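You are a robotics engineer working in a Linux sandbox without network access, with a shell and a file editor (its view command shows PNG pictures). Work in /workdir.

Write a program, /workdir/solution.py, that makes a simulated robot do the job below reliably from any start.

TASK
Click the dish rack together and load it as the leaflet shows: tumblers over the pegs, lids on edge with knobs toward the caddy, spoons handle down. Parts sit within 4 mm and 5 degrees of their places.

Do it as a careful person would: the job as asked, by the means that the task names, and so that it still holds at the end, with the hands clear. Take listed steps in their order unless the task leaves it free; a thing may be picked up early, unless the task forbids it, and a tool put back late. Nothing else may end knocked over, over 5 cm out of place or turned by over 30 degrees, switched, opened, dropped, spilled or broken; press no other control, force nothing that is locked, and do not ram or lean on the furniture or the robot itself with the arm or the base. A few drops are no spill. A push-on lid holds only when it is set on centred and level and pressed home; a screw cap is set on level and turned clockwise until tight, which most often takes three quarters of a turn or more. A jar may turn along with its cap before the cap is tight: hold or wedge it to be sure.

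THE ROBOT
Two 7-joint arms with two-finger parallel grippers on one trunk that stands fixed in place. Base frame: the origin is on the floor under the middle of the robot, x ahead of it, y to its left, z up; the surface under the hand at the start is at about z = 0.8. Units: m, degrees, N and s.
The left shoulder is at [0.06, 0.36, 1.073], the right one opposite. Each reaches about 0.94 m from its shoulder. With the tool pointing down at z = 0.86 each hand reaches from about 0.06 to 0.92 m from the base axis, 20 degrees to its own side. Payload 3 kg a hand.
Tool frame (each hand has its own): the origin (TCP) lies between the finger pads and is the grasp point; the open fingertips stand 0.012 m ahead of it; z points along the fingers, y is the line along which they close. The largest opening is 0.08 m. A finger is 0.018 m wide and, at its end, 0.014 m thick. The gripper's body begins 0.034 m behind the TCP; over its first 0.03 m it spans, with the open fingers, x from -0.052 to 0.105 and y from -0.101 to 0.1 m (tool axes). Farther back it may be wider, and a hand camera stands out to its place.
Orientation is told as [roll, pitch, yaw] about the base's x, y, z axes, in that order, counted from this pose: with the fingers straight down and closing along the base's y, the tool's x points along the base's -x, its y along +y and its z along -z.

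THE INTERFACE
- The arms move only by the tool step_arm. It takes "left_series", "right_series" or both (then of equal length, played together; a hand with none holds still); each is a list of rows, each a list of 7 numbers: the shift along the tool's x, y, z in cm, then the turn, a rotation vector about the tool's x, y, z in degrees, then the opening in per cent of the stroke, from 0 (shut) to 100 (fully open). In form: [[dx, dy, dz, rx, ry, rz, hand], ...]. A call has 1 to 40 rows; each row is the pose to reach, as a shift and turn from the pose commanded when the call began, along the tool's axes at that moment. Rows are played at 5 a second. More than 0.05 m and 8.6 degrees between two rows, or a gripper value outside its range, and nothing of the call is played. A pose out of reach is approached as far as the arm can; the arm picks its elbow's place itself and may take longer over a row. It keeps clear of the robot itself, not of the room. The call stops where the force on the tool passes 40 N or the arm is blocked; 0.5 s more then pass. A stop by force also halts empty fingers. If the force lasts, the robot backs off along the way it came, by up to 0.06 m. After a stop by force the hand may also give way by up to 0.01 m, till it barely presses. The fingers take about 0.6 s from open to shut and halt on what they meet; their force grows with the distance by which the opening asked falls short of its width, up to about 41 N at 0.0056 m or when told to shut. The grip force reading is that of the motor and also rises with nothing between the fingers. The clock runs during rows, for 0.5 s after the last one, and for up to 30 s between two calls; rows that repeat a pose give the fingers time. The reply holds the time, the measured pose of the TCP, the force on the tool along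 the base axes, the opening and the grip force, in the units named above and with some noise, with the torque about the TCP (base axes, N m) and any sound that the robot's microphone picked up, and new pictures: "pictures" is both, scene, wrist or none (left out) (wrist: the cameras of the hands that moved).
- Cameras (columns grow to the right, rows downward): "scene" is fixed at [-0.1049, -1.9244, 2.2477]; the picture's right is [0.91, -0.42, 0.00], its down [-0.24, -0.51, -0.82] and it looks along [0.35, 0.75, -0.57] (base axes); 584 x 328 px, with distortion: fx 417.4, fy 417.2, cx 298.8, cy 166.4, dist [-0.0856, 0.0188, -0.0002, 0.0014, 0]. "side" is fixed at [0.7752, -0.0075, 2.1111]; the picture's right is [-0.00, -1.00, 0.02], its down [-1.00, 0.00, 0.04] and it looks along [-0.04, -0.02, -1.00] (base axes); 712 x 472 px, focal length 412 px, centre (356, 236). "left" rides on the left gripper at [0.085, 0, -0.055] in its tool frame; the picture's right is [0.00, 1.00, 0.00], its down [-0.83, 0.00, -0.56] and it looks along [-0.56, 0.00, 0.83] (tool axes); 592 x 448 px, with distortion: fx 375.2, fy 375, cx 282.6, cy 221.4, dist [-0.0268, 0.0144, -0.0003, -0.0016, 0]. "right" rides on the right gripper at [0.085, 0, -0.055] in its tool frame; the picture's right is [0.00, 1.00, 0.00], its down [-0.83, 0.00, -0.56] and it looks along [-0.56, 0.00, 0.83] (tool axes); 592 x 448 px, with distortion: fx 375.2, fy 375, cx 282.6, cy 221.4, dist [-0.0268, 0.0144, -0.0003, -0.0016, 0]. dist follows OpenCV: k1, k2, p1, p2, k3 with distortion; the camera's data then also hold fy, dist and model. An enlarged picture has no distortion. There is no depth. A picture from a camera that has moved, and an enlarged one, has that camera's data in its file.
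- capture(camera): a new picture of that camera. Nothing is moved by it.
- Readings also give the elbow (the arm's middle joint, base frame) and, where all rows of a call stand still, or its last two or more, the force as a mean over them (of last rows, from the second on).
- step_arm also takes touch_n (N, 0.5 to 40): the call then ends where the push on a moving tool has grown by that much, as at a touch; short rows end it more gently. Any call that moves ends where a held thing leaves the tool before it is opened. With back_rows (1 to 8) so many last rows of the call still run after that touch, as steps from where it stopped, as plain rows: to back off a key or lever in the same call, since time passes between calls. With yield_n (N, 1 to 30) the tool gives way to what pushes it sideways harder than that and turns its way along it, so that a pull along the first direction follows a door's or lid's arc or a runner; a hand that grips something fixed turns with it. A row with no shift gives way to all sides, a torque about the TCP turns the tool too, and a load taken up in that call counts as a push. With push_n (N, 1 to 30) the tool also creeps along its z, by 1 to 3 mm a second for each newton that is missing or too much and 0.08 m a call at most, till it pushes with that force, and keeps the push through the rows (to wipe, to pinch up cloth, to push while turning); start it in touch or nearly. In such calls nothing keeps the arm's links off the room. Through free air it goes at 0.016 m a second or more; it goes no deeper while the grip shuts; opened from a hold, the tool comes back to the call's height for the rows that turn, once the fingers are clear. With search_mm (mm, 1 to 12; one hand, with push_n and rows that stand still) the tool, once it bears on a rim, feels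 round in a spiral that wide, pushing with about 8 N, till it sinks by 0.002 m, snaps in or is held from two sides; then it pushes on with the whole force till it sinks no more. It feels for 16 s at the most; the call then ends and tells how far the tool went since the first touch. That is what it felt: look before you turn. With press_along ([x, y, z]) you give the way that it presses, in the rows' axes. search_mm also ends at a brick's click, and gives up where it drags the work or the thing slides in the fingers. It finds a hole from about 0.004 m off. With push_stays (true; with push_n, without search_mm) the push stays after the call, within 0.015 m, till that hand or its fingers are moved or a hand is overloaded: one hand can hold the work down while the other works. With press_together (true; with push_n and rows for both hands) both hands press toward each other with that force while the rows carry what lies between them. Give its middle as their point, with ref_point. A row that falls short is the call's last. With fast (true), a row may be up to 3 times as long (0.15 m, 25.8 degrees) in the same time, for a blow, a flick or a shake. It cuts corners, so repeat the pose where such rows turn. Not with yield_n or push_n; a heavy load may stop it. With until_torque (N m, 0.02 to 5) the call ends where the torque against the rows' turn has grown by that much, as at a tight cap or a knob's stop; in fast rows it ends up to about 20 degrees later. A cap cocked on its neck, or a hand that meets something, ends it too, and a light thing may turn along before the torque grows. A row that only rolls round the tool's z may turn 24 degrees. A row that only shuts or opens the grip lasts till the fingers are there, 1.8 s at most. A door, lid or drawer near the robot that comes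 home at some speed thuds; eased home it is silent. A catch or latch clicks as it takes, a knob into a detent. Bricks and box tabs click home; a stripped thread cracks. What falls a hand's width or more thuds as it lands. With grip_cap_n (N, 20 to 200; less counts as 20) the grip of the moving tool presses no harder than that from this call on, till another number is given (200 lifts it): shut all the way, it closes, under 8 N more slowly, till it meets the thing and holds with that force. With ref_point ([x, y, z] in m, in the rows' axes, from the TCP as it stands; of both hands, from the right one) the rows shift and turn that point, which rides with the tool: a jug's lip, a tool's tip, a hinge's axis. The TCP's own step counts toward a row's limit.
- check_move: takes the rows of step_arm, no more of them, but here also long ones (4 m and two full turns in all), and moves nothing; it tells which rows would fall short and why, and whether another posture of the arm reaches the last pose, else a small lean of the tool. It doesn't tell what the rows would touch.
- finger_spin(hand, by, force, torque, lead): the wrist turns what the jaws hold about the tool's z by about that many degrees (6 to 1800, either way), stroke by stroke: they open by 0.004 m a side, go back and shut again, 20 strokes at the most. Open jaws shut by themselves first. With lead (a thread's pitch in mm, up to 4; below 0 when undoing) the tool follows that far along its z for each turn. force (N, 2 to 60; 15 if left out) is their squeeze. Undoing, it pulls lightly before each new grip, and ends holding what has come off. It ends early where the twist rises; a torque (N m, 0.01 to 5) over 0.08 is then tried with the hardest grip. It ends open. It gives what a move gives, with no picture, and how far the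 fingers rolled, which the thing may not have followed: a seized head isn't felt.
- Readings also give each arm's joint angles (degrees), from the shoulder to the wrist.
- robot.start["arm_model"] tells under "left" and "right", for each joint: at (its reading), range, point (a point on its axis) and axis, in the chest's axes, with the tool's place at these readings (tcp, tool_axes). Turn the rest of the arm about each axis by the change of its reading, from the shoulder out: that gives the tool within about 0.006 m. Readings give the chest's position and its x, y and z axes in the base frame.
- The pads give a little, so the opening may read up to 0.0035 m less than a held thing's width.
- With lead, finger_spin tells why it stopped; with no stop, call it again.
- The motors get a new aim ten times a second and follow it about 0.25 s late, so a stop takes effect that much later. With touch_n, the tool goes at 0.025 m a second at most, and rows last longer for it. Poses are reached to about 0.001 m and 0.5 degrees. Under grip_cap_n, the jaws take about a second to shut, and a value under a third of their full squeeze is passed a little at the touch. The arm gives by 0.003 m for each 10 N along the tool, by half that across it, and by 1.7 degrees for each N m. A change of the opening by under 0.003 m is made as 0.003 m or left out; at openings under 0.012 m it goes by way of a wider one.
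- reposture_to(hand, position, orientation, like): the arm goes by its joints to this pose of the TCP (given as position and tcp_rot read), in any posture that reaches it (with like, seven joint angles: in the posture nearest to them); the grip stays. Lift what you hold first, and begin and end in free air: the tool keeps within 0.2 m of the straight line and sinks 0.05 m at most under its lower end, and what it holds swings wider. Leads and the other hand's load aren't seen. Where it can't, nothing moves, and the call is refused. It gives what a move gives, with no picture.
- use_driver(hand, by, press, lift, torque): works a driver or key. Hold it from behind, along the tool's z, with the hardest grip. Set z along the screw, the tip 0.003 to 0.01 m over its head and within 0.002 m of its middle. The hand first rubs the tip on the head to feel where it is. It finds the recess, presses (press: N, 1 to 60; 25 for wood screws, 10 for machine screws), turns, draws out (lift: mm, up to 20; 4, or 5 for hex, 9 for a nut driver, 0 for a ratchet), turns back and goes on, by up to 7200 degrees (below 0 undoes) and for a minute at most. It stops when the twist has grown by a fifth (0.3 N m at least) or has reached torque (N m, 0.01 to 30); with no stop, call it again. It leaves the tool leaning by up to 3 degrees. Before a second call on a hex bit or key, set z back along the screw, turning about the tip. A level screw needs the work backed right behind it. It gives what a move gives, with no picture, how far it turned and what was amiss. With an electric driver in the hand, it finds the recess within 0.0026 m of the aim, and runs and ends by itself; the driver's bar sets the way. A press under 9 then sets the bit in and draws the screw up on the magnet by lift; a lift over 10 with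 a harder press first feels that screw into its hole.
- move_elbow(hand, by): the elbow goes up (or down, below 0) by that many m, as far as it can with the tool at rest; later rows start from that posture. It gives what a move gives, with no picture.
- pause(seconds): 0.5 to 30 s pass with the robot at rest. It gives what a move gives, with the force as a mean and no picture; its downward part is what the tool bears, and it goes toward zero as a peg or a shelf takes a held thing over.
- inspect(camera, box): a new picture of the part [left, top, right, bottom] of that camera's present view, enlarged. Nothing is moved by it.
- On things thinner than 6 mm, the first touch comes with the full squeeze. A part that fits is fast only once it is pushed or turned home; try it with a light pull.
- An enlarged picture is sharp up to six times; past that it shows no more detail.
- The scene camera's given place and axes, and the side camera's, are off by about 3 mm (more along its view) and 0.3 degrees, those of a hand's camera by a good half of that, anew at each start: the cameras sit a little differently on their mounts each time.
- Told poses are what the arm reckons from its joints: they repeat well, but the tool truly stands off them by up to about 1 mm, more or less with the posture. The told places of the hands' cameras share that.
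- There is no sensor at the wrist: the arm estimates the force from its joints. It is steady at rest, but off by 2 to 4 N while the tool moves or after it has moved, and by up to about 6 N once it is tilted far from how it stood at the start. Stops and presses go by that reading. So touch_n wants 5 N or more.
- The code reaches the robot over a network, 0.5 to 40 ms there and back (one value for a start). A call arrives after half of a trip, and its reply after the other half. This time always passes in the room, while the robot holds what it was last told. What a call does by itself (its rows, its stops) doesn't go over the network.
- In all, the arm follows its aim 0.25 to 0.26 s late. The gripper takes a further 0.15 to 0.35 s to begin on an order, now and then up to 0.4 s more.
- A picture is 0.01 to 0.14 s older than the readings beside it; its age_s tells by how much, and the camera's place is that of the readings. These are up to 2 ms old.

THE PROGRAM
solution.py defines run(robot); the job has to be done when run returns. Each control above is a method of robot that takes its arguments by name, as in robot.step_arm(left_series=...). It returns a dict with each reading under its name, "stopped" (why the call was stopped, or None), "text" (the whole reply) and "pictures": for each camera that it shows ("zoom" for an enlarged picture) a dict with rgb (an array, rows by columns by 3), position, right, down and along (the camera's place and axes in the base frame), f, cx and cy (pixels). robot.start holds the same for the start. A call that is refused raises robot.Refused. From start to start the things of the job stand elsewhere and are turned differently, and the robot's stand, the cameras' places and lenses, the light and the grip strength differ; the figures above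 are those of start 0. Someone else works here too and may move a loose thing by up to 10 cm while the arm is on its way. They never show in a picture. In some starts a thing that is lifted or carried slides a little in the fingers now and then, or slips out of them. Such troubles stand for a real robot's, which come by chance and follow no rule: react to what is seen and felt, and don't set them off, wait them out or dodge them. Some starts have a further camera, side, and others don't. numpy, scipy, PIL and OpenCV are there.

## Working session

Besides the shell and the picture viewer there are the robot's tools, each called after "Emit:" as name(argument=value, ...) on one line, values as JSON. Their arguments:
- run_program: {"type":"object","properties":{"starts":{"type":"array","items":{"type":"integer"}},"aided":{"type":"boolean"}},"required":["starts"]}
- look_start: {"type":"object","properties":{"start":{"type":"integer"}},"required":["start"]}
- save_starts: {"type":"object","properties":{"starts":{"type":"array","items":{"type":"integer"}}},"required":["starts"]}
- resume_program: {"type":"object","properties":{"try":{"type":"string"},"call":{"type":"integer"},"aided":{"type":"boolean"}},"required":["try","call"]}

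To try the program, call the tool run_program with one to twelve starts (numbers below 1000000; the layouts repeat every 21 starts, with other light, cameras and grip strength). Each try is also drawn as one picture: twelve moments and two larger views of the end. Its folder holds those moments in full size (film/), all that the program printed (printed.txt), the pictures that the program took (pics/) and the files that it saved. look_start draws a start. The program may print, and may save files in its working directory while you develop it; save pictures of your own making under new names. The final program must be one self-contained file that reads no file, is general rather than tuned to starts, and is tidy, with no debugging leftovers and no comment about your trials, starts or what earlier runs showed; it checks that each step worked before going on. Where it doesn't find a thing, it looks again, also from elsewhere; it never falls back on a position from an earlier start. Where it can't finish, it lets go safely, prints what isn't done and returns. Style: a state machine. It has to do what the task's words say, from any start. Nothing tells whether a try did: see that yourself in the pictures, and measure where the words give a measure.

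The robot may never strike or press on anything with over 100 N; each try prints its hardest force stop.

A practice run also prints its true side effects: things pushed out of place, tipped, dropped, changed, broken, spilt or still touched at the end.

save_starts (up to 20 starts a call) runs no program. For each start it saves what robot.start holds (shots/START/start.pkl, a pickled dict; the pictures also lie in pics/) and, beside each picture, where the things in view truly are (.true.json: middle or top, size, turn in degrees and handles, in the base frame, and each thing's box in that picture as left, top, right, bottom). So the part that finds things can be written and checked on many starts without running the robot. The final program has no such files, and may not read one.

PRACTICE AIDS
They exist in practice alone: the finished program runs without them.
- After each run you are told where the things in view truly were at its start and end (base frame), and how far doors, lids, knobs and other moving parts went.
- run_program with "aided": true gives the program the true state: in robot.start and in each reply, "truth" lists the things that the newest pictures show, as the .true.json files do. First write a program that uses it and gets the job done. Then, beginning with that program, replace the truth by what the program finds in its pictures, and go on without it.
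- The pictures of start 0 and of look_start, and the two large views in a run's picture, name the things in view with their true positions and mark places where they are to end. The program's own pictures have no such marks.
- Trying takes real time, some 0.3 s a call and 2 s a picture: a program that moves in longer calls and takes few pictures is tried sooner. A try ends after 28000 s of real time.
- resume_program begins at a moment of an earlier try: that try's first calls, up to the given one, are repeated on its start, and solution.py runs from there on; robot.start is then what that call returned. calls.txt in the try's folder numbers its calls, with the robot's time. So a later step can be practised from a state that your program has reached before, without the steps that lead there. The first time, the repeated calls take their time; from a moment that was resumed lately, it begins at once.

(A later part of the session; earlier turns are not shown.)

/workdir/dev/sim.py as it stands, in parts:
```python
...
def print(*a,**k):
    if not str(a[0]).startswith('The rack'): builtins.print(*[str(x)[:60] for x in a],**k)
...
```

```bash
cd /workdir && cat src/50_job.py | sed -n 330,640p
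```

```text
        move, arm, thing = self.move, self.move.arm, self.move.thing
        arm.set_jaws(0.0)
        held, excess = inv(arm.T) @ thing.T, arm.width - move.grip.width
        if move.take.heave.any():
            arm.nudge(move.take.heave, pace=0.012)
            held, excess = inv(move.grip.T), min(arm.width - move.grip.width, 0)
        if abs(excess) > 0.0035:
            self.cell.snags.append(thing.T @ move.take.grip.T)
            raise Trouble(f"the jaws missed the {thing.kind.name}")
        arm.load, arm.held, arm.grip = thing, held, move.grip
        for height, pace in ((0.01, 0.01), (thing.kind.lift - 0.01, 0.03)):
            if arm.nudge((0, 0, height), pace=pace)["stopped"]:
                raise Trouble(f"the {thing.kind.name} didn't come up")
        return self.carry

    def carry(self):
        """Take the thing to the hover over its new place."""
        self.move.arm.travel(self.move.leave.q_loaded)
        return self.hand_over if self.move.onward else self.align if self.bound_for_rack else self.set_down

    def hand_over(self):
        """Let the other hand take the thing, then open the first one and take it away."""
        move, onward, thing = self.move, self.move.onward, self.move.thing
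        giver, taker, twin = move.arm, onward.arm, inv(move.end) @ onward.start
        self.post_watcher(thing.middle)
        self.measure([giver.look(), taker.look()], PASSED_SLACK)
        taker.travel(onward.take.q_empty)
        taker.opening = onward.grip.opening
        for back, options in ((0.35 * thing.kind.hover, {}), (0, {"touch_n": 10})):
            self.measure([taker.look(), giver.look()], PASSED_SLACK)
            contact = thing.T @ twin @ onward.grip.T @ pose(z=-back)
            if taker.line(contact, pace=0.02, **options)["stopped"] and apart(taker.T, contact)[0] > 0.004:
                raise Trouble(f"the hand met something on its way to the {thing.kind.name}")
        taker.set_jaws(0.0)
        if abs(taker.width - onward.grip.width) > 0.0035:
            raise Trouble(f"the jaws missed the {thing.kind.name}")
        giver.load, taker.load, taker.held, taker.grip = None, thing, inv(taker.T) @ thing.T @ twin, onward.grip
        self.move, self.parks = onward, bool(onward.onward)
        giver.set_jaws(move.grip.opening)
        giver.line(giver.T @ pose(z=-thing.kind.hover), pace=0.025)
        giver.set_jaws(0.08)
        giver.travel(giver.home)
        return self.carry

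    def set_down(self):
        """Stand the thing on the table."""
        move, arm = self.move, self.move.arm
        try:
            self.measure([arm.look()])
        except Trouble:
            if not self.in_doubt:
                raise
        landing = shifted(move.end @ move.leave.grip.T, move.leave.heave) @ inv(move.grip.T) @ inv(arm.held)
        arm.line(raised(landing, 0.025), pace=0.02)
        arm.line(raised(landing, -0.004), pace=0.003, touch_n=7)
        arm.load, move.thing.T = None, move.end
        return self.release

    def align(self):
        """Bring the thing just over its seat, measuring both with the cameras of the two hands."""
        arm, load = self.move.arm, self.move.thing
        skin = carry(load.T, load.kind.solid.skin)
        near = np.vstack([carry(thing.T, thing.kind.solid.skin) for thing in self.landmarks()])
        self.post_watcher((load.middle + carry(self.move.end, load.kind.solid.middle)) / 2,
                          near[np.argsort(cdist(near, skin).min(1))[:40]])
        for _ in range(2):
            self.measure([arm.look(), arm.other.look()])
            if not arm.fits(self.goal @ inv(arm.held)):
                raise Trouble(f"the {load.kind.name} has slid too far in the fingers")
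            arm.line(raised(self.goal, load.kind.depth + 0.011) @ inv(arm.held), pace=0.02)
        return self.insert

    def insert(self):
        """Lower the thing into its seat; a panel is pressed till it clicks."""
        arm, seat = self.move.arm, self.seat
        reply = arm.line(self.goal @ inv(arm.held), touch_n=8)
        short = arm.load.T[2, 3] - self.goal[2, 3]
        if short > 0.01:
            if self.jams + 1 == len(GROPES):
                raise Trouble(f"the {seat.kind.name} doesn't go into its seat")
            self.jams += 1
            arm.nudge((0, 0, seat.kind.lift - short), pace=0.02)
            return self.align
        if seat.kind is PANEL:
            pushes = (arm.nudge((0, 0, -0.002), hold=1) for _ in range(16))
            seat.clicked = any("snap" in reply["text"] for reply in itertools.chain([reply], pushes))
            arm.nudge((0, 0, 0.0003 * max(arm.read("force")[2], 0)))
        arm.load, self.move.thing.T = None, seat.T
        return self.release

    def release(self):
        """Let go and draw the hand back."""
        move, arm = self.move, self.move.arm
        arm.set_jaws(move.leave.grip.opening)
        if move.leave.heave.any():
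            arm.nudge(-move.leave.heave, pace=0.012)
        arm.nudge(move.leave.way, pace=0.025)
        arm.set_jaws(0.08)
        return self.choose if self.in_doubt else self.check

    def check(self):
        """See where the thing has come to rest, and count the seat as filled if it is there."""
        arm, seat, thing = self.move.arm, self.seat, self.move.thing
        if self.bound_for_rack:
            turn = pose(rz=wrap(heading(self.entry), 180))
            self.match([arm.look(), arm.other.look()], [seat.T @ lean @ turn for lean in seat.leans],
                       STANDING_SLACK if seat.kind is TUMBLER else SEATED_SLACK)
            if seat.takes(thing):
                seat.thing = thing
        else:
            self.locate(LYING_SLACK)
            if not self.parks:
                seat.thing, thing.T = thing, thing.T @ pose(rz=180 * (thing.T[0, 0] < 0))
        return self.choose

    def recover(self):
        """Back the hand out of what went wrong; what it still holds is put down or, failing that, tried again."""
        self.in_doubt = True
        if self.move:
            move, arm = self.move, self.move.arm
            self.last_seen = move.thing.middle[:2]
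            if self.seat.clicked:
                self.seat.thing, move.thing.T, arm.load = move.thing, self.seat.T, None
            if arm.load:
                if move.onward:
                    arm.other.set_jaws(move.onward.grip.opening)
                    arm.other.back_out(0.06)
                arm.back_out(arm.load.kind.lift)
                arm.other.travel(arm.other.home)
                if spot := refuge(self.cell, move):
                    self.move, self.parks = replace(move, end=spot.start, leave=spot.take, onward=None), True
                self.in_doubt, self.jams = bool(spot), 0
                return self.carry
            arm.set_jaws(max(move.take.grip.opening, arm.opening))
            arm.back_out(0.1)
        return self.choose

    def finish(self):
        """Lower what is still held till it rests, let go, and take both hands away."""
        for arm in sorted(self.cell.arms, key=lambda arm: arm.T[2, 3]):
            if arm.load:
                for _ in range(4):
                    if arm.nudge((0, 0, -0.15), touch_n=7)["stopped"]:
                        break
                arm.load = None
                arm.set_jaws(self.move.grip.opening)
                arm.back_out(0.1)
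            arm.travel(arm.home)

    # -- helpers of the states

    @property
    def seat(self):
        """The first empty seat."""
        return next((seat for seat in self.seats if not seat.thing), None)

    @property
    def rack(self):
        return [seat.thing for seat in self.seats if seat.thing]

    @property
    def bound_for_rack(self):
        return self.seat.carrier and not self.parks

    @property
    def goal(self):
        """Where the load is to go; after a jam, a little to one side."""
        return shifted(self.seat.T @ self.entry, GROPES[self.jams])

    def find(self, kind):
        return [thing for thing in self.cell.things if thing.kind is kind]

    def loose(self, kind):
        return [thing for thing in self.find(kind) if thing not in self.rack]

    def missing(self, kind):
        return sum(seat.kind is kind for seat in self.seats) - len(self.find(kind))

    def turn(self, thing):
        """A fallen thing comes last, when it has most room round it, but first if it lies in or by the rack."""
        return thing.fallen * (-1 if set(self.cell.touching(thing, 0.03)) & set(self.rack) else 1)

    def in_the_way(self, thing, goal):
        """Whether another loose thing lies where this one is to go."""
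        there = set(self.cell.touching(Thing(thing.kind, goal))) - {thing, *self.rack}
        return any(other.fallen for other in there if other.kind.grips)

    def shift_rack(self, move):
        for thing in self.rack:
            thing.T = move @ thing.T

    def landmarks(self):
        """The things by which the seat is told."""
        further = {TUMBLER: PANEL, BASKET: PANEL, SPOON: BASKET}.get(self.seat.kind)
        return [self.seat.carrier.thing] + [thing for thing in self.rack if thing.kind is further]

    def tour(self):
        """Pictures of the whole table, taken from above all that may stand on it."""
        cell, seat, known = self.cell, self.seat, self.cell.things
        for arm in sorted(cell.arms, key=lambda arm: arm.T[2, 3]):
            arm.travel(arm.home)
        cell.things = [Thing(UNSEEN, pose(z=TABLE)), *self.rack, *([Thing(seat.kind, seat.T)] if seat.carrier else [])]
        try:
            return [view for arm in cell.arms for view in self.sweep(arm)]
        finally:
            cell.things = known

    def sweep(self, arm):
        """One hand's pictures of its half of the table and of where a thing was lost, from new sides each time."""
        arm.set_jaws(0.08)
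        swing = (0, 25, -25)[self.surveys % 3]
        closer = [] if self.last_seen is None else [(self.last_seen, 0.4, azimuth, 68, 0) for azimuth in (-50, 50)]
        for spot, distance, azimuth, elevation, roll in SURVEY[arm.side] + closer:
            stances = [(distance + more, azimuth + swing, elevation, roll + turn, abs(turn) / 30 + 10 * more)
                       for turn in (0, -30, 30, -60, 60) for more in (0, 0.06, 0.12)]
            q = arm.viewpoint((*spot, ground(self.rack, np.array(spot)) if spot is self.last_seen else TABLE), stances)
            if q is not None:
                arm.travel(q)
                yield arm.look()
        arm.travel(arm.home)

    def search_seat(self, scan):
        """A thing that was lost over its seat may have ended in it after all."""
        seat = self.seat
        if self.last_seen is None or norm(self.last_seen - seat.T[:2, 3]) > 0.12:
            return
        things = [Thing(seat.kind, seat.T @ lean) for lean in seat.leans]
        matches = [fit(scan.views, [Guess([thing], ASLANT_SLACK)], scan.known, reach=0.01)[0] for thing in things]
        thing, match = max(zip(things, matches), key=lambda pair: pair[1].support)
        if match.support > 0.5:
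            thing.T = match.move @ thing.T
            scan.explain(thing)
            if seat.takes(thing):
                seat.thing = thing

    def post_watcher(self, target, points=()):
        """Send the free hand to where it sees the thing of the move, and these points, from another side."""
        arm, thing = self.move.arm, self.move.thing
        skin = carry(thing.T, thing.kind.solid.skin)
        points = np.array([*points, *skin[::max(len(skin) // 40, 1)]]) + (0, 0, 0.003)
        reach = 0.3 + norm(thing.kind.solid.high - thing.kind.solid.low) / 4
        stances = np.array([(reach + more, azimuth, elevation, 0, 6 * more) for more in (0, 0.1)
                            for azimuth in range(-120, 121, 20) for elevation in (20, 35, 50)], float)
        rays = np.array([pose(ry=90 + elevation, rz=azimuth)[:3, 2] for _, azimuth, elevation, _, _ in stances])
        own = unit(target - (arm.T @ CAMERA)[:3, 3])
        stances[:, 4] += 2 * (rays @ own) ** 2 - 10 * arm.sight(target - stances[:, :1] * rays, points)
        q = arm.other.viewpoint(target, stances)
        if q is not None:
            arm.other.travel(q)

    def locate(self, slack):
        """Find the thing of the move anew from the hand over it and, if that leaves a doubt, from the other hand."""
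        arm, thing = self.move.arm, self.move.thing
        views = [arm.look()]
        match = settle(views, thing, self.cell.things, slack)
        if match.support > 0.2 and match.weakest < 0.33:
            self.post_watcher(thing.middle)
            match = settle(views + [arm.other.look()], thing, self.cell.things, slack, views[0])
            arm.other.travel(arm.other.home)
        if match.weakest < 0.22:
            raise Trouble(f"the {thing.kind.name} is no longer where it was")
        thing.T = match.move @ thing.T

    def match(self, views, poses, slack, frame=None):
        """Fit the thing of the move, trying these poses in turn, and with it the rack if it is bound there."""
        thing, tries = self.move.thing, []
        others = [other for other in self.cell.things if other is not thing]
        rack = [Guess(self.landmarks(), RACK_SLACK)] if self.bound_for_rack else []

        def attempt(T):
            found, *marks = fit(views, [Guess([Thing(thing.kind, T)], slack, frame), *rack], others, views[0])
            T = found.move @ T
            merit = found.support + sum(mark.support for mark in marks) / 3 - min(apart(poses[0], T)[1], 15) / 100
            tries.append((-merit, len(tries), T, found.support, marks))
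            return found.support > 0.8

        if not any(attempt(T) for T in poses):
            attempt(min(tries)[2])
        *_, T, support, marks = min(tries)
        if support < 0.3:
            raise Trouble(f"the {thing.kind.name} isn't seen where it should be")
        thing.T = T
        for mark in marks:
            if mark.support < 0.28:
                raise Trouble("the rack is no longer where it was")
            self.shift_rack(mark.move)

    def measure(self, views, slack=HELD_SLACK):
        """Find how the load sits in the hand, however it has slid."""
        arm = self.move.arm
        self.match(views, [arm.T @ pose(ry=slide) @ arm.held for slide in (0, -5, 5, -10, 10)], slack, arm.T)
        arm.held = inv(arm.T) @ arm.load.T


def run(robot):
    Job(robot).run()
```

```bash
cd /workdir && cat src/40_arm.py
```

```text
# ---------------------------------------------------------------- planning and moving

class Cell:
    """The robot, its latest readings, what is known to stand on the table, and tool poses where a grasp has failed."""

    def __init__(self, robot):
        self.robot = robot
        self.reading = robot.start
        self.things, self.snags = [], []
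        self.rng = np.random.default_rng(0)
        self.arms = [Arm(self, side) for side in ("left", "right")]

    def call(self, control, **arguments):
        """Use a control of the robot and keep track of the load."""
        self.reading = getattr(self.robot, control)(**arguments)
        for arm in self.arms:
            if arm.load:
                arm.load.T = arm.T @ arm.held
                if arm.width < arm.grip.width / 2 - 0.001 or "left the tool" in (self.reading.get("stopped") or ""):
                    name, arm.load = arm.load.kind.name, None
                    raise Trouble(f"the {name} has left the hand")
        return self.reading

    def gaps(self, centres, radii, skip=(), floor=True):
        """The smallest gap to the room and its things, for each set of balls."""
        gap = np.minimum(LEFT_WALL - centres[..., 1], BACK_WALL - centres[..., 0])
        if floor:
            gap = np.minimum(gap, centres[..., 2] - TABLE)
        within, points = np.max(radii) + 0.04, centres.reshape(-1, 3)
        low, high = points.min(0, initial=9) - within, points.max(0, initial=-9) + within
        for thing in self.things:
            corners = carry(thing.T, thing.kind.solid.corners)
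            if thing not in skip and (corners.max(0) > low).all() and (corners.min(0) < high).all():
                gap = np.minimum(gap, thing.kind.solid.distance(carry(inv(thing.T), centres), within))
        return np.minimum((gap - radii).min(-1), 0.04)

    def touching(self, thing, within=0.004):
        return [other for other in self.things if thing.touches(other, within)]

    def room(self, thing, places):
        """How far the thing would stay from all else and from the table's edge, standing at each place."""
        skin = carry(places, thing.kind.solid.skin)
        edge = np.minimum(skin[..., 0] - TABLE_FRONT, TABLE_LEFT - skin[..., 1]).min(-1)
        return np.minimum(self.gaps(skin, 0.0, [thing], floor=False), edge)


@dataclass
class Visit:
    """How the hand comes to a thing or leaves it.

    It holds the grip or scoop that is used, the heave, the straight way of the empty hand from there to its hover,
    and the hover postures without and with load.
    """
    grip: Grip
    heave: np.ndarray
    way: np.ndarray
    q_empty: np.ndarray
    q_loaded: np.ndarray


class Arm:
    def __init__(self, cell, side):
        start = cell.robot.start
        chest = pose(*start["chest position"])
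        chest[:3, :3] = np.array(start["chest axes"]).T
        self.cell, self.side = cell, side
        self.chain = Chain(start["arm_model"][side], chest)
        self.home = np.array([-24 if side == "left" else -40, -45, 0, 135, 0, 80, 0], float)
        self.opening = 0.08
        self.load = self.held = self.grip = None
        self.mount, self.table_tone = np.eye(4), np.zeros(3, np.float32)

    def read(self, name):
        return np.array(self.cell.reading[f"{self.side}_{name}"], float)

    @property
    def T(self):
        return pose(*self.read("position"), *self.read("tcp_rot")) @ pose(ry=180)

    @property
    def q(self):
        return self.read("joint angles")

    @property
    def width(self):
        return float(self.read("grip_width"))

    @property
    def other(self):
        return next(arm for arm in self.cell.arms if arm is not self)

    def body(self, q):
        """Balls that fill the arm in these postures."""
        hand, links = hand_balls(self.chain.forward(q)[0], self.width), self.chain.link_balls(q)
        return np.concatenate([hand[0], links[0]], 1), np.r_[hand[1], links[1]]

    def gaps(self, q):
        """How far the arm and its load stay from everything, the other arm included, in each posture."""
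        centres, radii = self.body(q)
        if self.load:
            skin = carry(self.chain.forward(q)[0] @ self.held, self.load.kind.solid.skin)
            centres, radii = np.concatenate([centres, skin], 1), np.r_[radii, np.zeros(skin.shape[1])]
        theirs, sizes = (part[..., 2 * len(FINGER)::2, :] if part.ndim == 3 else part[2 * len(FINGER)::2]
                         for part in self.other.body(self.other.q))
        between = cdist(centres.reshape(-1, 3), theirs[0]) - sizes
        between = (between.min(1).reshape(len(centres), -1) - radii).min(1) - 0.02
        return np.minimum(self.cell.gaps(centres, radii, skip=[self.load]), between)

    # -- choosing grips

    def visits(self, thing, grips, places):
        """Costs and visits for every grip at every place of the thing, which may rub on what it touches there."""
        cell, solid, lift = self.cell, thing.kind.solid, thing.kind.lift
        touching = cell.touching(Thing(thing.kind, places[0]))
        costs, found = np.full((len(grips), len(places)), np.inf), np.full((len(grips), len(places)), None)
        owners, catches = zip(*((g, catch) for g, grip in enumerate(grips) for catch in (grip, *grip.scoops)))
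        c, p = np.indices((len(catches), len(places))).reshape(2, -1)
        contact = places[p] @ np.array([catch.T for catch in catches])[c]
        opening = np.array([catch.opening for catch in catches])[c]
        heave = np.einsum("nij,nj->ni", places[p, :3, :3], np.array([catch.heave for catch in catches])[c])
        wrist = contact[:, :3, 3] - 0.21 * contact[:, :3, 2]
        live = np.flatnonzero((norm(wrist - self.chain.shoulder, axis=1) < 0.82) & (contact[:, 2, 2] < 0.1)
                              & (heave[:, 2] >= 0.4 * norm(heave, axis=1)))

        def hand_gap(way):
            gap = np.full(len(live), np.inf)
            for share in (0, 0.15, 0.35, 0.65, 1):
                k = np.flatnonzero(gap > 0.001)
                centres, radii = hand_balls(shifted(contact[live[k]], share * way[k]), opening[live[k]])
                own = solid.distance(carry(inv(places[p[live[k]]]), centres), 0.06) - radii
                gap[k] = np.minimum(gap[k], np.where(own.min(1) > 0, cell.gaps(centres, radii, [thing]), -1))
            return gap

        ways = thing.kind.hover * np.stack([np.tile((0, 0, 1), (len(live), 1)), -contact[live, :3, 2]])
        gaps = np.stack([hand_gap(way) for way in ways])
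        pick = (gaps[1] > gaps[0] + 0.001).astype(int), np.arange(len(live))
        clear = gaps[pick] > 0.001
        if not clear.any():
            return costs, found
        way, gap = ways[pick][clear], gaps[pick][clear]
        c, p, contact, heave = (array[live[clear]] for array in (c, p, contact, heave))
        squares = [grips[owners[n]] for n in c]
        q, cost = self.chain.postures(contact)
        links = cell.gaps(*self.chain.link_balls(q.reshape(-1, 7)), [thing]).reshape(cost.shape)
        cost = cost + np.where(links > 0.005, np.exp(-links / 0.015), np.inf)
        q, cost, ends = q[np.arange(len(q)), cost.argmin(1)], cost.min(1), []
        for offset in (way, heave + (0, 0, lift)):
            end = q
            for share in (0.5, 1):
                end, extra = self.chain.solve(shifted(contact, share * offset), end)
                cost = cost + 0.15 * extra
            ends.append(end)
        for share in (0.2, 0.6, 1):
            hand = raised(shifted(contact, heave), share * lift)
            gap = np.minimum(gap, cell.gaps(*hand_balls(hand, [grip.width for grip in squares]), [thing]))
            skin = carry(hand @ inv([grip.T for grip in squares]), solid.skin)
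            cost[cell.gaps(skin, 0.0, [thing, *touching], floor=False) < 0.001] = np.inf
        cost += np.where(gap > 0.001, 3 * np.exp(-gap / 0.005), np.inf) + [catches[n].cost / 2 for n in c]
        for snag in cell.snags:
            alike = (contact[:, :3, 1] @ snag[:3, 1]) ** 8
            cost += 3 * alike * np.exp(-norm(contact[:, :3, 3] - snag[:3, 3], axis=1) / 0.02)
        for k in np.argsort(-cost):
            costs[owners[c[k]], p[k]] = cost[k]
            found[owners[c[k]], p[k]] = Visit(catches[c[k]], heave[k], way[k], ends[0][k], ends[1][k])
        return costs, found

    def holds(self, thing, grip, contacts):
        """Costs and visits for the grip on a thing that is held in free air, with the tool at each of these poses."""
        ways = -thing.kind.hover * contacts[:, :3, 2]
        q, cost = self.chain.postures(contacts)
        q, cost = q[np.arange(len(q)), cost.argmin(1)], cost.min(1)
        back, extra = self.chain.solve(shifted(contacts, ways), q, steps=10)
        gap = np.minimum(*(self.cell.gaps(*self.body(posture), [thing]) for posture in (q, back)))
        return (np.where(gap > 0.025, cost + 0.3 * extra, np.inf),
                [Visit(grip, np.zeros(3), *visit) for visit in zip(ways, back, q)])

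    def fits(self, T):
        """Whether the hand has room at a nearby pose, and reaches it."""
        room = self.cell.gaps(*hand_balls(T[None], self.width), [self.load])[0]
        return room > -0.002 and np.isfinite(self.chain.solve(T[None], self.q[None], steps=10)[1][0])

    # -- moving

    def passable(self, a, b, margin):
        """Whether the joints can go straight from one posture to another; a coarse test comes first."""
        for count in (5, int(np.abs(b - a).max() / 2.5) + 4):
            q = np.linspace(a, b, count)
            tcp = self.chain.forward(q)[0][:, :3, 3]
            straight = np.linspace(tcp[0], tcp[-1], count)
            if norm(tcp - straight, axis=1).max() > 0.16 or tcp[:, 2].min() < straight[:, 2].min() - 0.04:
                return False
            gaps, away = self.gaps(q), norm(np.stack([q - a, q - b]), axis=2)
            if (gaps < np.minimum(margin, (gaps[[0, -1], None] - 0.002 + 0.0005 * away).min(0))).any():
                return False
        return True

    def waypoints(self, goal):
        """Free postures for a way to the goal: shifted and turned by shares at several heights, and some at random."""
        shares = [(k / 4, k / 4) for k in range(5)] + [(0.5, 0), (1, 0), (1, 0.33), (1, 0.67), (0, 1)]
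        shift, turn, height = np.array([(*pair, z) for z in np.arange(0, 0.27, 0.044) for pair in shares]).T[..., None]
        q = self.q + turn * (goal - self.q)
        T = self.chain.forward(q)[0]
        up = np.einsum("nij,nj->ni", T[:, :3, :3], unit((1 - turn) * T[0, 2, :3] + turn * T[4, 2, :3]))
        T[:, :3, :3] = Rotation.from_rotvec(np.cross(up, (0, 0, 1))).as_matrix() @ T[:, :3, :3]
        pivots = carry(T, [carry(self.held, self.load.kind.solid.middle) if self.load else np.zeros(3)])[:, 0]
        T = shifted(T, (1 - shift) * pivots[0] + shift * pivots[4] + height * (0, 0, 1) - pivots)
        q = self.chain.solve(T, q, steps=12)[0]
        rng = self.cell.rng
        scattered = rng.normal(rng.dirichlet(np.ones(3), 40) @ np.array([q[40], q[44], self.home]), 12)
        q = np.clip([*np.delete(q, (0, 4), 0), *scattered], self.chain.low + 4, self.chain.high - 4)
        return q[self.gaps(q) > 0.012]

    def route(self, goal, barred):
        """Postures to pass on the way to the goal, by a lazy search; a load is kept low and over the table."""
        if not barred and not self.load and self.passable(self.q, goal, 0.025):
            return [goal]
        nodes = np.array([self.q, goal, *self.waypoints(goal)])
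        tcp = self.chain.forward(nodes)[0][:, :3, 3]
        risk = ((tcp[:, 2] - TABLE + 3 * np.maximum(0.5 - tcp[:, 0], 0)) / 0.12) ** 2 * bool(self.load)
        for margin in (0.012 if self.load else 0.025, 0.006):
            length = (cdist(nodes, nodes) + 20) * (1 + risk + risk[:, None])
            for a, b in barred:
                length[np.ix_(norm(nodes - a, axis=1) < 3, norm(nodes - b, axis=1) < 3)] = 0
            checked = set()
            for _ in range(600):
                before = dijkstra(length, indices=0, return_predecessors=True)[1]
                path = [1]
                while path[0] > 0:
                    path.insert(0, before[path[0]])
                if path[0] < 0:
                    break
                legs = [leg for leg in zip(path, path[1:]) if leg not in checked]
                blocked = next((leg for leg in legs if not self.passable(*nodes[list(leg)], margin)), None)
                if blocked is None:
                    return list(nodes[path[1:]])
                checked.update(legs[:legs.index(blocked)])
                length[blocked] = 0
        raise Trouble(f"the {self.side} arm finds no free way")

    def travel(self, goal):
        """Go to a posture through free air; if the robot refuses one way after another, the tool is led by rows."""
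        if self.gaps(goal)[0] < 0:
            raise Trouble(f"there is no room for the {self.side} arm")
        barred = []
        while np.abs(self.q - goal).max() > 0.5:
            by_rows = len(barred) > 3
            for q in self.route(goal, [] if by_rows else barred):
                T = self.chain.forward(q)[0][0]
                try:
                    stopped = self.cell.call("reposture_to", hand=self.side, position=T[:3, 3].tolist(),
                                             orientation=roll_pitch_yaw(T), like=q.tolist())["stopped"]
                except self.cell.robot.Refused:
                    if not by_rows:
                        barred.append((self.q, q))
                        break
                    stopped = self.trace(q)
                if stopped:
                    raise Trouble(f"the {self.side} arm was stopped: {stopped}")
            else:
                return

    def trace(self, goal):
        """Lead the tool along the way that it takes if the joints go straight to a posture; tells what stopped it."""
        stages = np.linspace(self.q, goal, int(np.abs(goal - self.q).sum() / 110) + 2)
        for a, b in zip(stages, stages[1:]):
            poses = self.chain.forward(np.linspace(a, b, 41))[0]
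            stopped = self.play([untwist(inv(poses[0]) @ T) for T in poses[1:]])["stopped"]
            if stopped or apart(self.T, poses[-1])[0] > 0.02:
                return stopped or "it fell short"
        return None

    def play(self, steps, **options):
        """Move through six-vectors, all counted in the tool's axes from the commanded pose."""
        rows = np.array([[*(100 * step[:3]), *np.degrees(step[3:]), 1250 * self.opening] for step in steps])
        return self.cell.call("step_arm", **{f"{self.side}_series": rows.tolist()}, pictures="none", **options)

    def step(self, step, pace=0.04, hold=0, **options):
        count = min(math.ceil(max(norm(step[:3]) / pace, norm(step[3:]) / (3 * pace), 1e-3)), 40 - hold)
        return self.play(np.outer(np.minimum(np.arange(1, count + hold + 1) / count, 1), step), **options)

    def line(self, target, **options):
        return self.step(untwist(inv(self.T) @ target), **options)

    def nudge(self, offset, **options):
        return self.step(np.r_[np.asarray(offset) @ self.T[:3, :3], 0, 0, 0], **options)

    def back_out(self, distance):
        """If the hand is close to something, draw it up or, where that is freer and it is empty, back."""
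        if self.gaps(self.q)[0] < 0.015:
            ways = distance * np.array([(0, 0, 1)] + ([] if self.load else [-self.T[:3, 2]]))
            room = [self.cell.gaps(*hand_balls(shifted(np.array([self.T] * 4), np.outer((0.1, 0.3, 0.6, 1), way)),
                                               self.width)).min() for way in ways]
            self.nudge(ways[np.argmax(room)], pace=0.02)

    def set_jaws(self, opening, **options):
        self.opening = opening
        return self.step(np.zeros(6), **options)

    # -- looking

    def look(self):
        picture = self.cell.robot.capture(camera=self.side)["pictures"][self.side]
        own, theirs = hand_balls(self.T, self.width), self.other.body(self.other.q)
        fingers = 2 * len(FINGER)
        return View(picture, self, (np.vstack([own[0][:fingers], theirs[0][0]]), np.r_[own[1][:fingers], theirs[1]]))

    def sight(self, eyes, points):
        """For each eye, the share of the points that are hidden neither by this arm nor by a thing."""
        centres, radii = self.body(self.q)
        shares = []
        for eye in eyes:
            rays, balls = points - eye, centres[0] - eye
            nearest = np.clip(rays @ balls.T / (rays * rays).sum(1, keepdims=True), 0, 1)[..., None] * rays[:, None]
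            seen = (norm(nearest - balls, axis=2) > radii).all(1)
            for thing in self.cell.things:
                seen[seen] = ~thing.hides(eye, points[seen])
            shares.append(seen.mean())
        return np.array(shares)

    def viewpoint(self, target, stances):
        """The best posture to look at a point from; stances are (distance, azimuth, elevation, roll, handicap)."""
        cameras = np.array([pose(*target, ry=90 + elevation, rz=azimuth) @ pose(z=-distance, rz=90 + roll)
                            for distance, azimuth, elevation, roll, _ in stances])
        q, cost = self.chain.postures(cameras @ inv(CAMERA))
        cost = (cost + np.array(stances)[:, 4:] + np.abs(q - self.q).max(-1) / 400).ravel()
        for k in np.argsort(cost)[:np.isfinite(cost).sum()]:
            if self.gaps(q.reshape(-1, 7)[k])[0] > 0.02:
                return q.reshape(-1, 7)[k]
        return None
```

Emit:
resume_program(try="047_start331", call=458, aided=true)

```text
start 331: the program crashed; ended at 632 s after 1 calls; force stops 0; side effects: none; picture: runs/048_start331/film.png
truly, at the start (base frame, m): rack base middle [0.757, -0.117, 0.829], turned -177.0 degrees; small tumbler middle [0.462, -0.404, 0.844], turned -90.0 degrees; small tumbler middle [0.462, -0.509, 0.844], turned -90.0 degrees; small tumbler middle [0.463, -0.614, 0.844], turned -90.0 degrees; small tumbler middle [0.557, -0.404, 0.844], turned -90.0 degrees; small tumbler middle [0.557, -0.509, 0.844], turned -90.0 degrees; small tumbler middle [0.558, -0.614, 0.844], turned -90.0 degrees; rack basket middle [0.905, 0.289, 0.837], turned -4.0 degrees; large washed lid middle [0.852, -0.416, 0.823], turned -90.0 degrees; large washed lid middle [0.853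, -0.601, 0.823], turned -90.0 degrees; small washed lid middle [0.682, -0.423, 0.823], turned -90.0 degrees; small washed lid middle [0.683, -0.588, 0.823], turned -90.0 degrees; spoon caddy middle [0.667, 0.406, 0.842], turned -75.0 degrees; red-handled spoon middle [0.492, 0.055, 0.805], turned 88.0 degrees; red-handled spoon middle [0.483, -0.016, 0.805], turned 90.0 degrees; red-handled spoon middle [0.536, -0.071, 0.805], turned 85.0 degrees
truly, at the end (base frame, m): rack base middle [0.76, -0.11, 0.829], turned -180.0 degrees; small tumbler middle [0.808, -0.109, 0.854], turned 1.0 degrees; small tumbler middle [0.712, -0.01, 0.854], turned -102.0 degrees; small tumbler middle [0.713, -0.209, 0.854], turned 15.0 degrees; small tumbler middle [0.809, -0.011, 0.854], turned -150.0 degrees; small tumbler middle [0.809, -0.209, 0.854], turned -1.0 degrees; small tumbler middle [0.713, -0.109, 0.854], turned -76.0 degrees; rack basket middle [0.761, -0.11, 0.979], turned -180.0 degrees; large washed lid middle [0.761, 0.014, 1.04], turned -180.0 degrees; large washed lid middle [0.761, -0.056, 1.04], turned 180.0 degrees; small washed lid middle [0.761, -0.125, 1.023], turned 180.0 degrees; small washed lid middle [0.761, -0.196, 1.023], turned 175.0 degrees; spoon caddy middle [0.667, 0.406, 0.842], turned -75.0 degrees; red-handled spoon middle [0.492, 0.055, 0.805], turned 88.0 degrees; red-handled spoon middle [0.483, -0.016, 0.805], turned 90.0 degrees; red-handled spoon middle [0.536, -0.071, 0.805], turned 85.0 degrees
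Traceback (most recent call last):
  File "solution.py", line 4, in run
    r = robot.capture(camera='left'); show(r); print([t for t in r['truth'] if 'small washed' in t['name']][:1])
                                      ~~~~^^^
  File "solution.py", line 3, in show
    print(r['time_s'], [(t['name'][:5], t['centre'], t['tilt'], t['yaw']) for t in r.get('truth', []) if 'small washed' in t['name']])
          ~^^^^^^^^^^
KeyError: 'time_s'
```

```bash
cd /workdir && cat > solution.py <<'EOF'
def run(robot):
    def show(r, k):
        print(k, [{a: b for a, b in t.items() if a in ('centre', 'middle', 'tilt', 'yaw', 'turn')} for t in r.get('truth', []) if 'small washed' in t['name']])
    r = robot.capture(camera='left'); print(list(r)); print([t for t in r['truth'] if 'small washed' in t['name']][:1])
    for k in range(14):
        robot.pause(seconds=30)
        show(robot.capture(camera='left'), k)
EOF
```

```text
(no output)
```

Emit:
resume_program(try="047_start331", call=458, aided=true)

```text
start 331: the program ran to its end; ended at 1060 s after 29 calls; force stops 0; side effects: none; picture: runs/049_start331/film.png
truly, at the start (base frame, m): rack base middle [0.757, -0.117, 0.829], turned -177.0 degrees; small tumbler middle [0.462, -0.404, 0.844], turned -90.0 degrees; small tumbler middle [0.462, -0.509, 0.844], turned -90.0 degrees; small tumbler middle [0.463, -0.614, 0.844], turned -90.0 degrees; small tumbler middle [0.557, -0.404, 0.844], turned -90.0 degrees; small tumbler middle [0.557, -0.509, 0.844], turned -90.0 degrees; small tumbler middle [0.558, -0.614, 0.844], turned -90.0 degrees; rack basket middle [0.905, 0.289, 0.837], turned -4.0 degrees; large washed lid middle [0.852, -0.416, 0.823], turned -90.0 degrees;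 large washed lid middle [0.853, -0.601, 0.823], turned -90.0 degrees; small washed lid middle [0.682, -0.423, 0.823], turned -90.0 degrees; small washed lid middle [0.683, -0.588, 0.823], turned -90.0 degrees; spoon caddy middle [0.667, 0.406, 0.842], turned -75.0 degrees; red-handled spoon middle [0.492, 0.055, 0.805], turned 88.0 degrees; red-handled spoon middle [0.483, -0.016, 0.805], turned 90.0 degrees; red-handled spoon middle [0.536, -0.071, 0.805], turned 85.0 degrees
truly, at the end (base frame, m): rack base middle [0.76, -0.11, 0.829], turned -180.0 degrees; small tumbler middle [0.808, -0.109, 0.854], turned 1.0 degrees; small tumbler middle [0.712, -0.01, 0.854], turned -102.0 degrees; small tumbler middle [0.713, -0.209, 0.854], turned 15.0 degrees; small tumbler middle [0.809, -0.011, 0.854], turned -150.0 degrees; small tumbler middle [0.809, -0.209, 0.854], turned -1.0 degrees; small tumbler middle [0.713, -0.109, 0.854], turned -76.0 degrees; rack basket middle [0.761, -0.11, 0.979], turned -180.0 degrees; large washed lid middle [0.761, 0.014, 1.04], turned -180.0 degrees; large washed lid middle [0.761, -0.056, 1.04], turned 180.0 degrees; small washed lid middle [0.761, -0.125, 1.023], turned 180.0 degrees; small washed lid middle [0.761, -0.196, 1.023], turned 175.0 degrees; spoon caddy middle [0.667, 0.406, 0.842], turned -75.0 degrees; red-handled spoon middle [0.492, 0.055, 0.805], turned 88.0 degrees; red-handled spoon middle [0.483, -0.016, 0.805], turned 90.0 degrees; red-handled spoon middle [0.536, -0.071, 0.805], turned 85.0 degrees
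['stopped', 'text', 'taken', 'truth', 'pictures']
[{'name': 'small washed lid', 'centre': [0.761, -0.125, 1.023], 'size': [0.12, 0.12, 0.038], 'yaw': 180.0, 'tilt': 91, 'foot_top_z': [0.941, 1.105]}]
0 [{'centre': [0.761, -0.125, 1.023], 'yaw': 180.0, 'tilt': 91}, {'centre': [0.761, -0.196, 1.023], 'yaw': 175.0, 'tilt': 91}]
1 [{'centre': [0.761, -0.125, 1.023], 'yaw': 180.0, 'tilt': 91}, {'centre': [0.761, -0.196, 1.023], 'yaw': 175.0, 'tilt': 91}]
2 [{'centre': [0.761, -0.125, 1.023], 'yaw': 180.0, 'tilt': 91}, {'centre': [0.761, -0.196, 1.023], 'yaw': 175.0, 'tilt': 91}]
3 [{'centre': [0.761, -0.125, 1.023], 'yaw': 180.0, 'tilt': 91}, {'centre': [0.761, -0.196, 1.023], 'yaw': 175.0, 'tilt': 91}]
4 [{'centre': [0.761, -0.125, 1.023], 'yaw': 180.0, 'tilt': 91}, {'centre': [0.761, -0.196, 1.023], 'yaw': 175.0, 'tilt': 91}]
5 [{'centre': [0.761, -0.125, 1.023], 'yaw': 180.0, 'tilt': 91}, {'centre': [0.761, -0.196, 1.023], 'yaw': 175.0, 'tilt': 91}]
6 [{'centre': [0.761, -0.125, 1.023], 'yaw': 180.0, 'tilt': 91}, {'centre': [0.761, -0.196, 1.023], 'yaw': 175.0, 'tilt': 91}]
7 [{'centre': [0.761, -0.125, 1.023], 'yaw': 180.0, 'tilt': 91}, {'centre': [0.761, -0.196, 1.023], 'yaw': 175.0, 'tilt': 91}]
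8 [{'centre': [0.761, -0.125, 1.023], 'yaw': 180.0, 'tilt': 91}, {'centre': [0.761, -0.196, 1.023], 'yaw': 175.0, 'tilt': 91}]
9 [{'centre': [0.761, -0.125, 1.023], 'yaw': 180.0, 'tilt': 91}, {'centre': [0.761, -0.196, 1.023], 'yaw': 175.0, 'tilt': 91}]
10 [{'centre': [0.761, -0.125, 1.023], 'yaw': 180.0, 'tilt': 91}, {'centre': [0.761, -0.196, 1.023], 'yaw': 175.0, 'tilt': 91}]
11 [{'centre': [0.761, -0.125, 1.023], 'yaw': 180.0, 'tilt': 91}, {'centre': [0.761, -0.196, 1.023], 'yaw': 175.0, 'tilt': 91}]
12 [{'centre': [0.761, -0.125, 1.023], 'yaw': 180.0, 'tilt': 91}, {'centre': [0.761, -0.196, 1.023], 'yaw': 175.0, 'tilt': 91}]
13 [{'centre': [0.761, -0.125, 1.023], 'yaw': 180.0, 'tilt': 91}, {'centre': [0.761, -0.196, 1.023], 'yaw': 175.0, 'tilt': 91}]
```

```bash
cd /workdir && sed -n 440,560p runs/047_start331/calls.txt | cut -c1-170; cat dev/t404.py
```

```text
440 614.9 s step_arm
441 615.8 s step_arm
442 617.0 s step_arm
443 619.0 s reposture_to
444 620.2 s reposture_to
445 621.3 s reposture_to
446 624.7 s reposture_to
447 624.7 s capture
448 624.7 s capture
449 627.9 s step_arm
450 627.9 s capture
451 627.9 s capture
452 630.8 s step_arm
453 633.2 s step_arm
454 634.3 s step_arm
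455 635.7 s step_arm
456 637.0 s step_arm
457 637.0 s capture
458 637.1 s capture
459 649.6 s reposture_to
460 654.0 s reposture_to
461 654.0 s capture
462 655.1 s step_arm
463 655.1 s capture
464 657.1 s step_arm
465 658.9 s step_arm
466 659.6 s step_arm
467 660.7 s step_arm
468 662.0 s reposture_to
469 662.0 s capture
470 663.4 s step_arm
471 666.2 s step_arm
472 667.3 s step_arm
473 668.8 s step_arm
474 669.9 s step_arm
475 669.9 s capture
476 672.7 s reposture_to
477 675.6 s reposture_to
478 677.5 s reposture_to
479 677.5 s capture
480 678.8 s step_arm
481 678.8 s capture
482 680.7 s step_arm
483 681.8 s step_arm
484 682.7 s step_arm
485 684.5 s step_arm
486 687.7 s reposture_to
487 689.1 s reposture_to
488 690.5 s reposture_to
489 693.2 s reposture_to
490 693.2 s capture
491 693.2 s capture
492 694.4 s step_arm
493 694.4 s capture
494 694.4 s capture
495 695.4 s step_arm
496 698.5 s step_arm
497 700.3 s step_arm
498 701.8 s step_arm
499 703.1 s step_arm
500 703.1 s capture
501 703.2 s capture
502 726.2 s reposture_to
503 728.5 s reposture_to
504 730.0 s reposture_to
505 730.0 s capture
506 731.5 s step_arm
507 731.5 s capture
508 732.8 s step_arm
509 733.9 s step_arm
510 734.6 s step_arm
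511 736.0 s step_arm
512 737.5 s reposture_to
513 742.2 s reposture_to
514 744.9 s reposture_to
515 747.2 s reposture_to
516 747.2 s capture
517 747.2 s capture
518 748.3 s step_arm
519 748.3 s capture
520 748.3 s capture
521 749.2 s step_arm
522 753.3 s step_arm
523 754.4 s step_arm
524 755.5 s step_arm
525 757.0 s step_arm
526 757.0 s capture
527 757.0 s capture
528 786.4 s reposture_to
529 789.4 s reposture_to
530 791.4 s reposture_to
531 794.3 s reposture_to
532 795.8 s reposture_to
533 795.8 s capture
534 796.8 s step_arm
535 796.8 s capture
536 798.1 s step_arm
537 799.2 s step_arm
538 799.9 s step_arm
539 801.2 s step_arm
540 803.4 s reposture_to
541 805.3 s reposture_to
542 807.0 s reposture_to
543 810.6 s reposture_to
544 814.0 s reposture_to
545 815.5 s reposture_to
546 815.5 s capture
547 815.5 s capture
548 816.7 s step_arm
549 816.7 s capture
550 816.7 s capture
551 817.6 s step_arm
552 821.8 s step_arm
553 822.7 s step_arm
554 823.9 s step_arm
555 825.2 s step_arm
556 825.2 s capture
557 825.3 s capture
558 855.0 s reposture_to
559 857.5 s reposture_to
560 860.4 s reposture_to
# lean of the lids in the pictures of a clean run: t404.py RUN x y yaw
exec(open('/workdir/dev/scene.py').read())
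def leans(run,x,y,yaw):
    arms=calibrated(run); names=[n for n in runpics(run) if int(n.split('_')[0])>0]
    caps=[l.split() for l in open(f'runs/{run}/calls.txt') if 'capture' in l]
    seats=leaflet(); seats[0].thing=Thing(BASE,pose(x,y,TABLE,rz=yaw))
    for s in seats[1:]: s.thing=Thing(s.kind,s.T)
    pairs=[(k,a,b) for k,(a,b) in enumerate(zip(names,names[1:])) if int(b.split('_')[0])==int(a.split('_')[0])+1 and a.endswith('right')]
    for k,a,b in pairs[-30:]:
        views=picviews(run,arms,[a,b]); out=[]
        rack=[seats[9].thing]
        for s in seats[10:14]:
            res=[]
            for lean in s.leans[:2]:
                T=s.T@lean
                for _ in range(2):
                    m,r=fit(views,[Guess([Thing(s.kind,T)],(0.002,0.002,0.002,4,4,4)),Guess(rack,RACK_SLACK)],[q.thing for q in seats[10:14] if q is not s],views[1]); T=m.move@T
                res.append((m.support,m.length,len(res),inv(r.move@s.T)@T))
            sup,n,_,D=max(res); out.append('%5.1f %s s%.2f'%(-math.degrees(math.asin(D[1,2])),R1(carry(D,s.kind.solid.middle)[1:]-s.kind.solid.middle[1:]),sup) if sup>0.55 and n>60 else ' '*23)
        print(caps[k][1],a,' | '.join(out))
if __name__=='__main__': leans(sys.argv[1],*map(float,sys.argv[2:5]))
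```

```bash
cd /workdir && cat > solution.py <<'EOF'
def run(robot):
    seen = {}
    for cam in ('left', 'right', 'scene'):
        for t in robot.capture(camera=cam)['truth']:
            if 'lid' in t['name'] or 'caddy' in t['name']:
                seen[tuple(t['centre'])] = (t['name'][:5], t['centre'], t['tilt'], t['yaw'])
    print(list(seen.values()))
EOF
```

```text
(no output)
```

Emit:
resume_program(try="047_start331", call=495, aided=true)

```text
start 331: the program ran to its end; ended at 691 s after 3 calls; force stops 0; side effects: drain caddy is still touched; picture: runs/050_start331/film.png
truly, at the start (base frame, m): rack base middle [0.757, -0.117, 0.829], turned -177.0 degrees; small tumbler middle [0.462, -0.404, 0.844], turned -90.0 degrees; small tumbler middle [0.462, -0.509, 0.844], turned -90.0 degrees; small tumbler middle [0.463, -0.614, 0.844], turned -90.0 degrees; small tumbler middle [0.557, -0.404, 0.844], turned -90.0 degrees; small tumbler middle [0.557, -0.509, 0.844], turned -90.0 degrees; small tumbler middle [0.558, -0.614, 0.844], turned -90.0 degrees; rack basket middle [0.905, 0.289, 0.837], turned -4.0 degrees; large washed lid middle [0.852, -0.416, 0.823], turned -90.0 degrees; large washed lid middle [0.853, -0.601, 0.823], turned -90.0 degrees; small washed lid middle [0.682, -0.423, 0.823], turned -90.0 degrees; small washed lid middle [0.683, -0.588, 0.823], turned -90.0 degrees; spoon caddy middle [0.667, 0.406, 0.842], turned -75.0 degrees; red-handled spoon middle [0.492, 0.055, 0.805], turned 88.0 degrees; red-handled spoon middle [0.483, -0.016, 0.805], turned 90.0 degrees; red-handled spoon middle [0.536, -0.071, 0.805], turned 85.0 degrees
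truly, at the end (base frame, m): rack base middle [0.76, -0.11, 0.829], turned -180.0 degrees; small tumbler middle [0.808, -0.109, 0.854], turned 1.0 degrees; small tumbler middle [0.712, -0.01, 0.854], turned -102.0 degrees; small tumbler middle [0.713, -0.209, 0.854], turned 15.0 degrees; small tumbler middle [0.809, -0.209, 0.854], turned -1.0 degrees; small tumbler middle [0.713, -0.109, 0.854], turned -76.0 degrees; rack basket middle [0.761, -0.11, 0.979], turned -180.0 degrees; large washed lid middle [0.761, 0.014, 1.04], turned -180.0 degrees; large washed lid middle [0.761, -0.056, 1.04], turned 180.0 degrees; small washed lid middle [0.761, -0.125, 1.023], turned 180.0 degrees; small washed lid middle [0.761, -0.196, 1.023], turned 175.0 degrees; spoon caddy middle [0.762, -0.269, 1.067], turned -180.0 degrees; red-handled spoon middle [0.492, 0.055, 0.805], turned 88.0 degrees; red-handled spoon middle [0.483, -0.016, 0.805], turned 90.0 degrees; red-handled spoon middle [0.536, -0.071, 0.805], turned 85.0 degrees; red-handled spoon middle [0.519, -0.139, 0.805], turned 97.0 degrees
[('large', [0.761, 0.014, 1.04], 91, -180.0), ('large', [0.761, -0.056, 1.04], 91, 180.0), ('small', [0.761, -0.125, 1.023], 91, 180.0), ('small', [0.761, -0.196, 1.023], 91, 175.0), ('spoon', [0.762, -0.269, 1.067], 1, -180.0)]
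```

Emit:
resume_program(try="047_start331", call=501, aided=true)

```text
start 331: the program ran to its end; ended at 697 s after 3 calls; force stops 0; side effects: none; picture: runs/051_start331/film.png
truly, at the start (base frame, m): rack base middle [0.757, -0.117, 0.829], turned -177.0 degrees; small tumbler middle [0.462, -0.404, 0.844], turned -90.0 degrees; small tumbler middle [0.462, -0.509, 0.844], turned -90.0 degrees; small tumbler middle [0.463, -0.614, 0.844], turned -90.0 degrees; small tumbler middle [0.557, -0.404, 0.844], turned -90.0 degrees; small tumbler middle [0.557, -0.509, 0.844], turned -90.0 degrees; small tumbler middle [0.558, -0.614, 0.844], turned -90.0 degrees; rack basket middle [0.905, 0.289, 0.837], turned -4.0 degrees; large washed lid middle [0.852, -0.416, 0.823], turned -90.0 degrees; large washed lid middle [0.853, -0.601, 0.823], turned -90.0 degrees; small washed lid middle [0.682, -0.423, 0.823], turned -90.0 degrees; small washed lid middle [0.683, -0.588, 0.823], turned -90.0 degrees; spoon caddy middle [0.667, 0.406, 0.842], turned -75.0 degrees; red-handled spoon middle [0.492, 0.055, 0.805], turned 88.0 degrees; red-handled spoon middle [0.483, -0.016, 0.805], turned 90.0 degrees; red-handled spoon middle [0.536, -0.071, 0.805], turned 85.0 degrees
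truly, at the end (base frame, m): rack base middle [0.76, -0.11, 0.829], turned -180.0 degrees; small tumbler middle [0.808, -0.109, 0.854], turned 1.0 degrees; small tumbler middle [0.712, -0.01, 0.854], turned -102.0 degrees; small tumbler middle [0.713, -0.209, 0.854], turned 15.0 degrees; small tumbler middle [0.809, -0.209, 0.854], turned -1.0 degrees; small tumbler middle [0.713, -0.109, 0.854], turned -76.0 degrees; rack basket middle [0.761, -0.11, 0.979], turned -180.0 degrees; large washed lid middle [0.761, 0.013, 1.04], turned -180.0 degrees; large washed lid middle [0.761, -0.056, 1.04], turned 180.0 degrees; small washed lid middle [0.761, -0.125, 1.023], turned 180.0 degrees; small washed lid middle [0.761, -0.197, 1.02], turned 149.0 degrees; spoon caddy middle [0.761, -0.246, 1.033], turned -180.0 degrees; red-handled spoon middle [0.492, 0.055, 0.805], turned 88.0 degrees; red-handled spoon middle [0.483, -0.016, 0.805], turned 90.0 degrees; red-handled spoon middle [0.536, -0.071, 0.805], turned 85.0 degrees; red-handled spoon middle [0.519, -0.139, 0.805], turned 97.0 degrees
[('large', [0.761, 0.013, 1.04], 92, -180.0), ('large', [0.761, -0.056, 1.04], 91, 180.0), ('small', [0.761, -0.125, 1.023], 91, 180.0), ('small', [0.761, -0.197, 1.02], 100, 149.0), ('spoon', [0.761, -0.246, 1.033], 61, -180.0)]
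```

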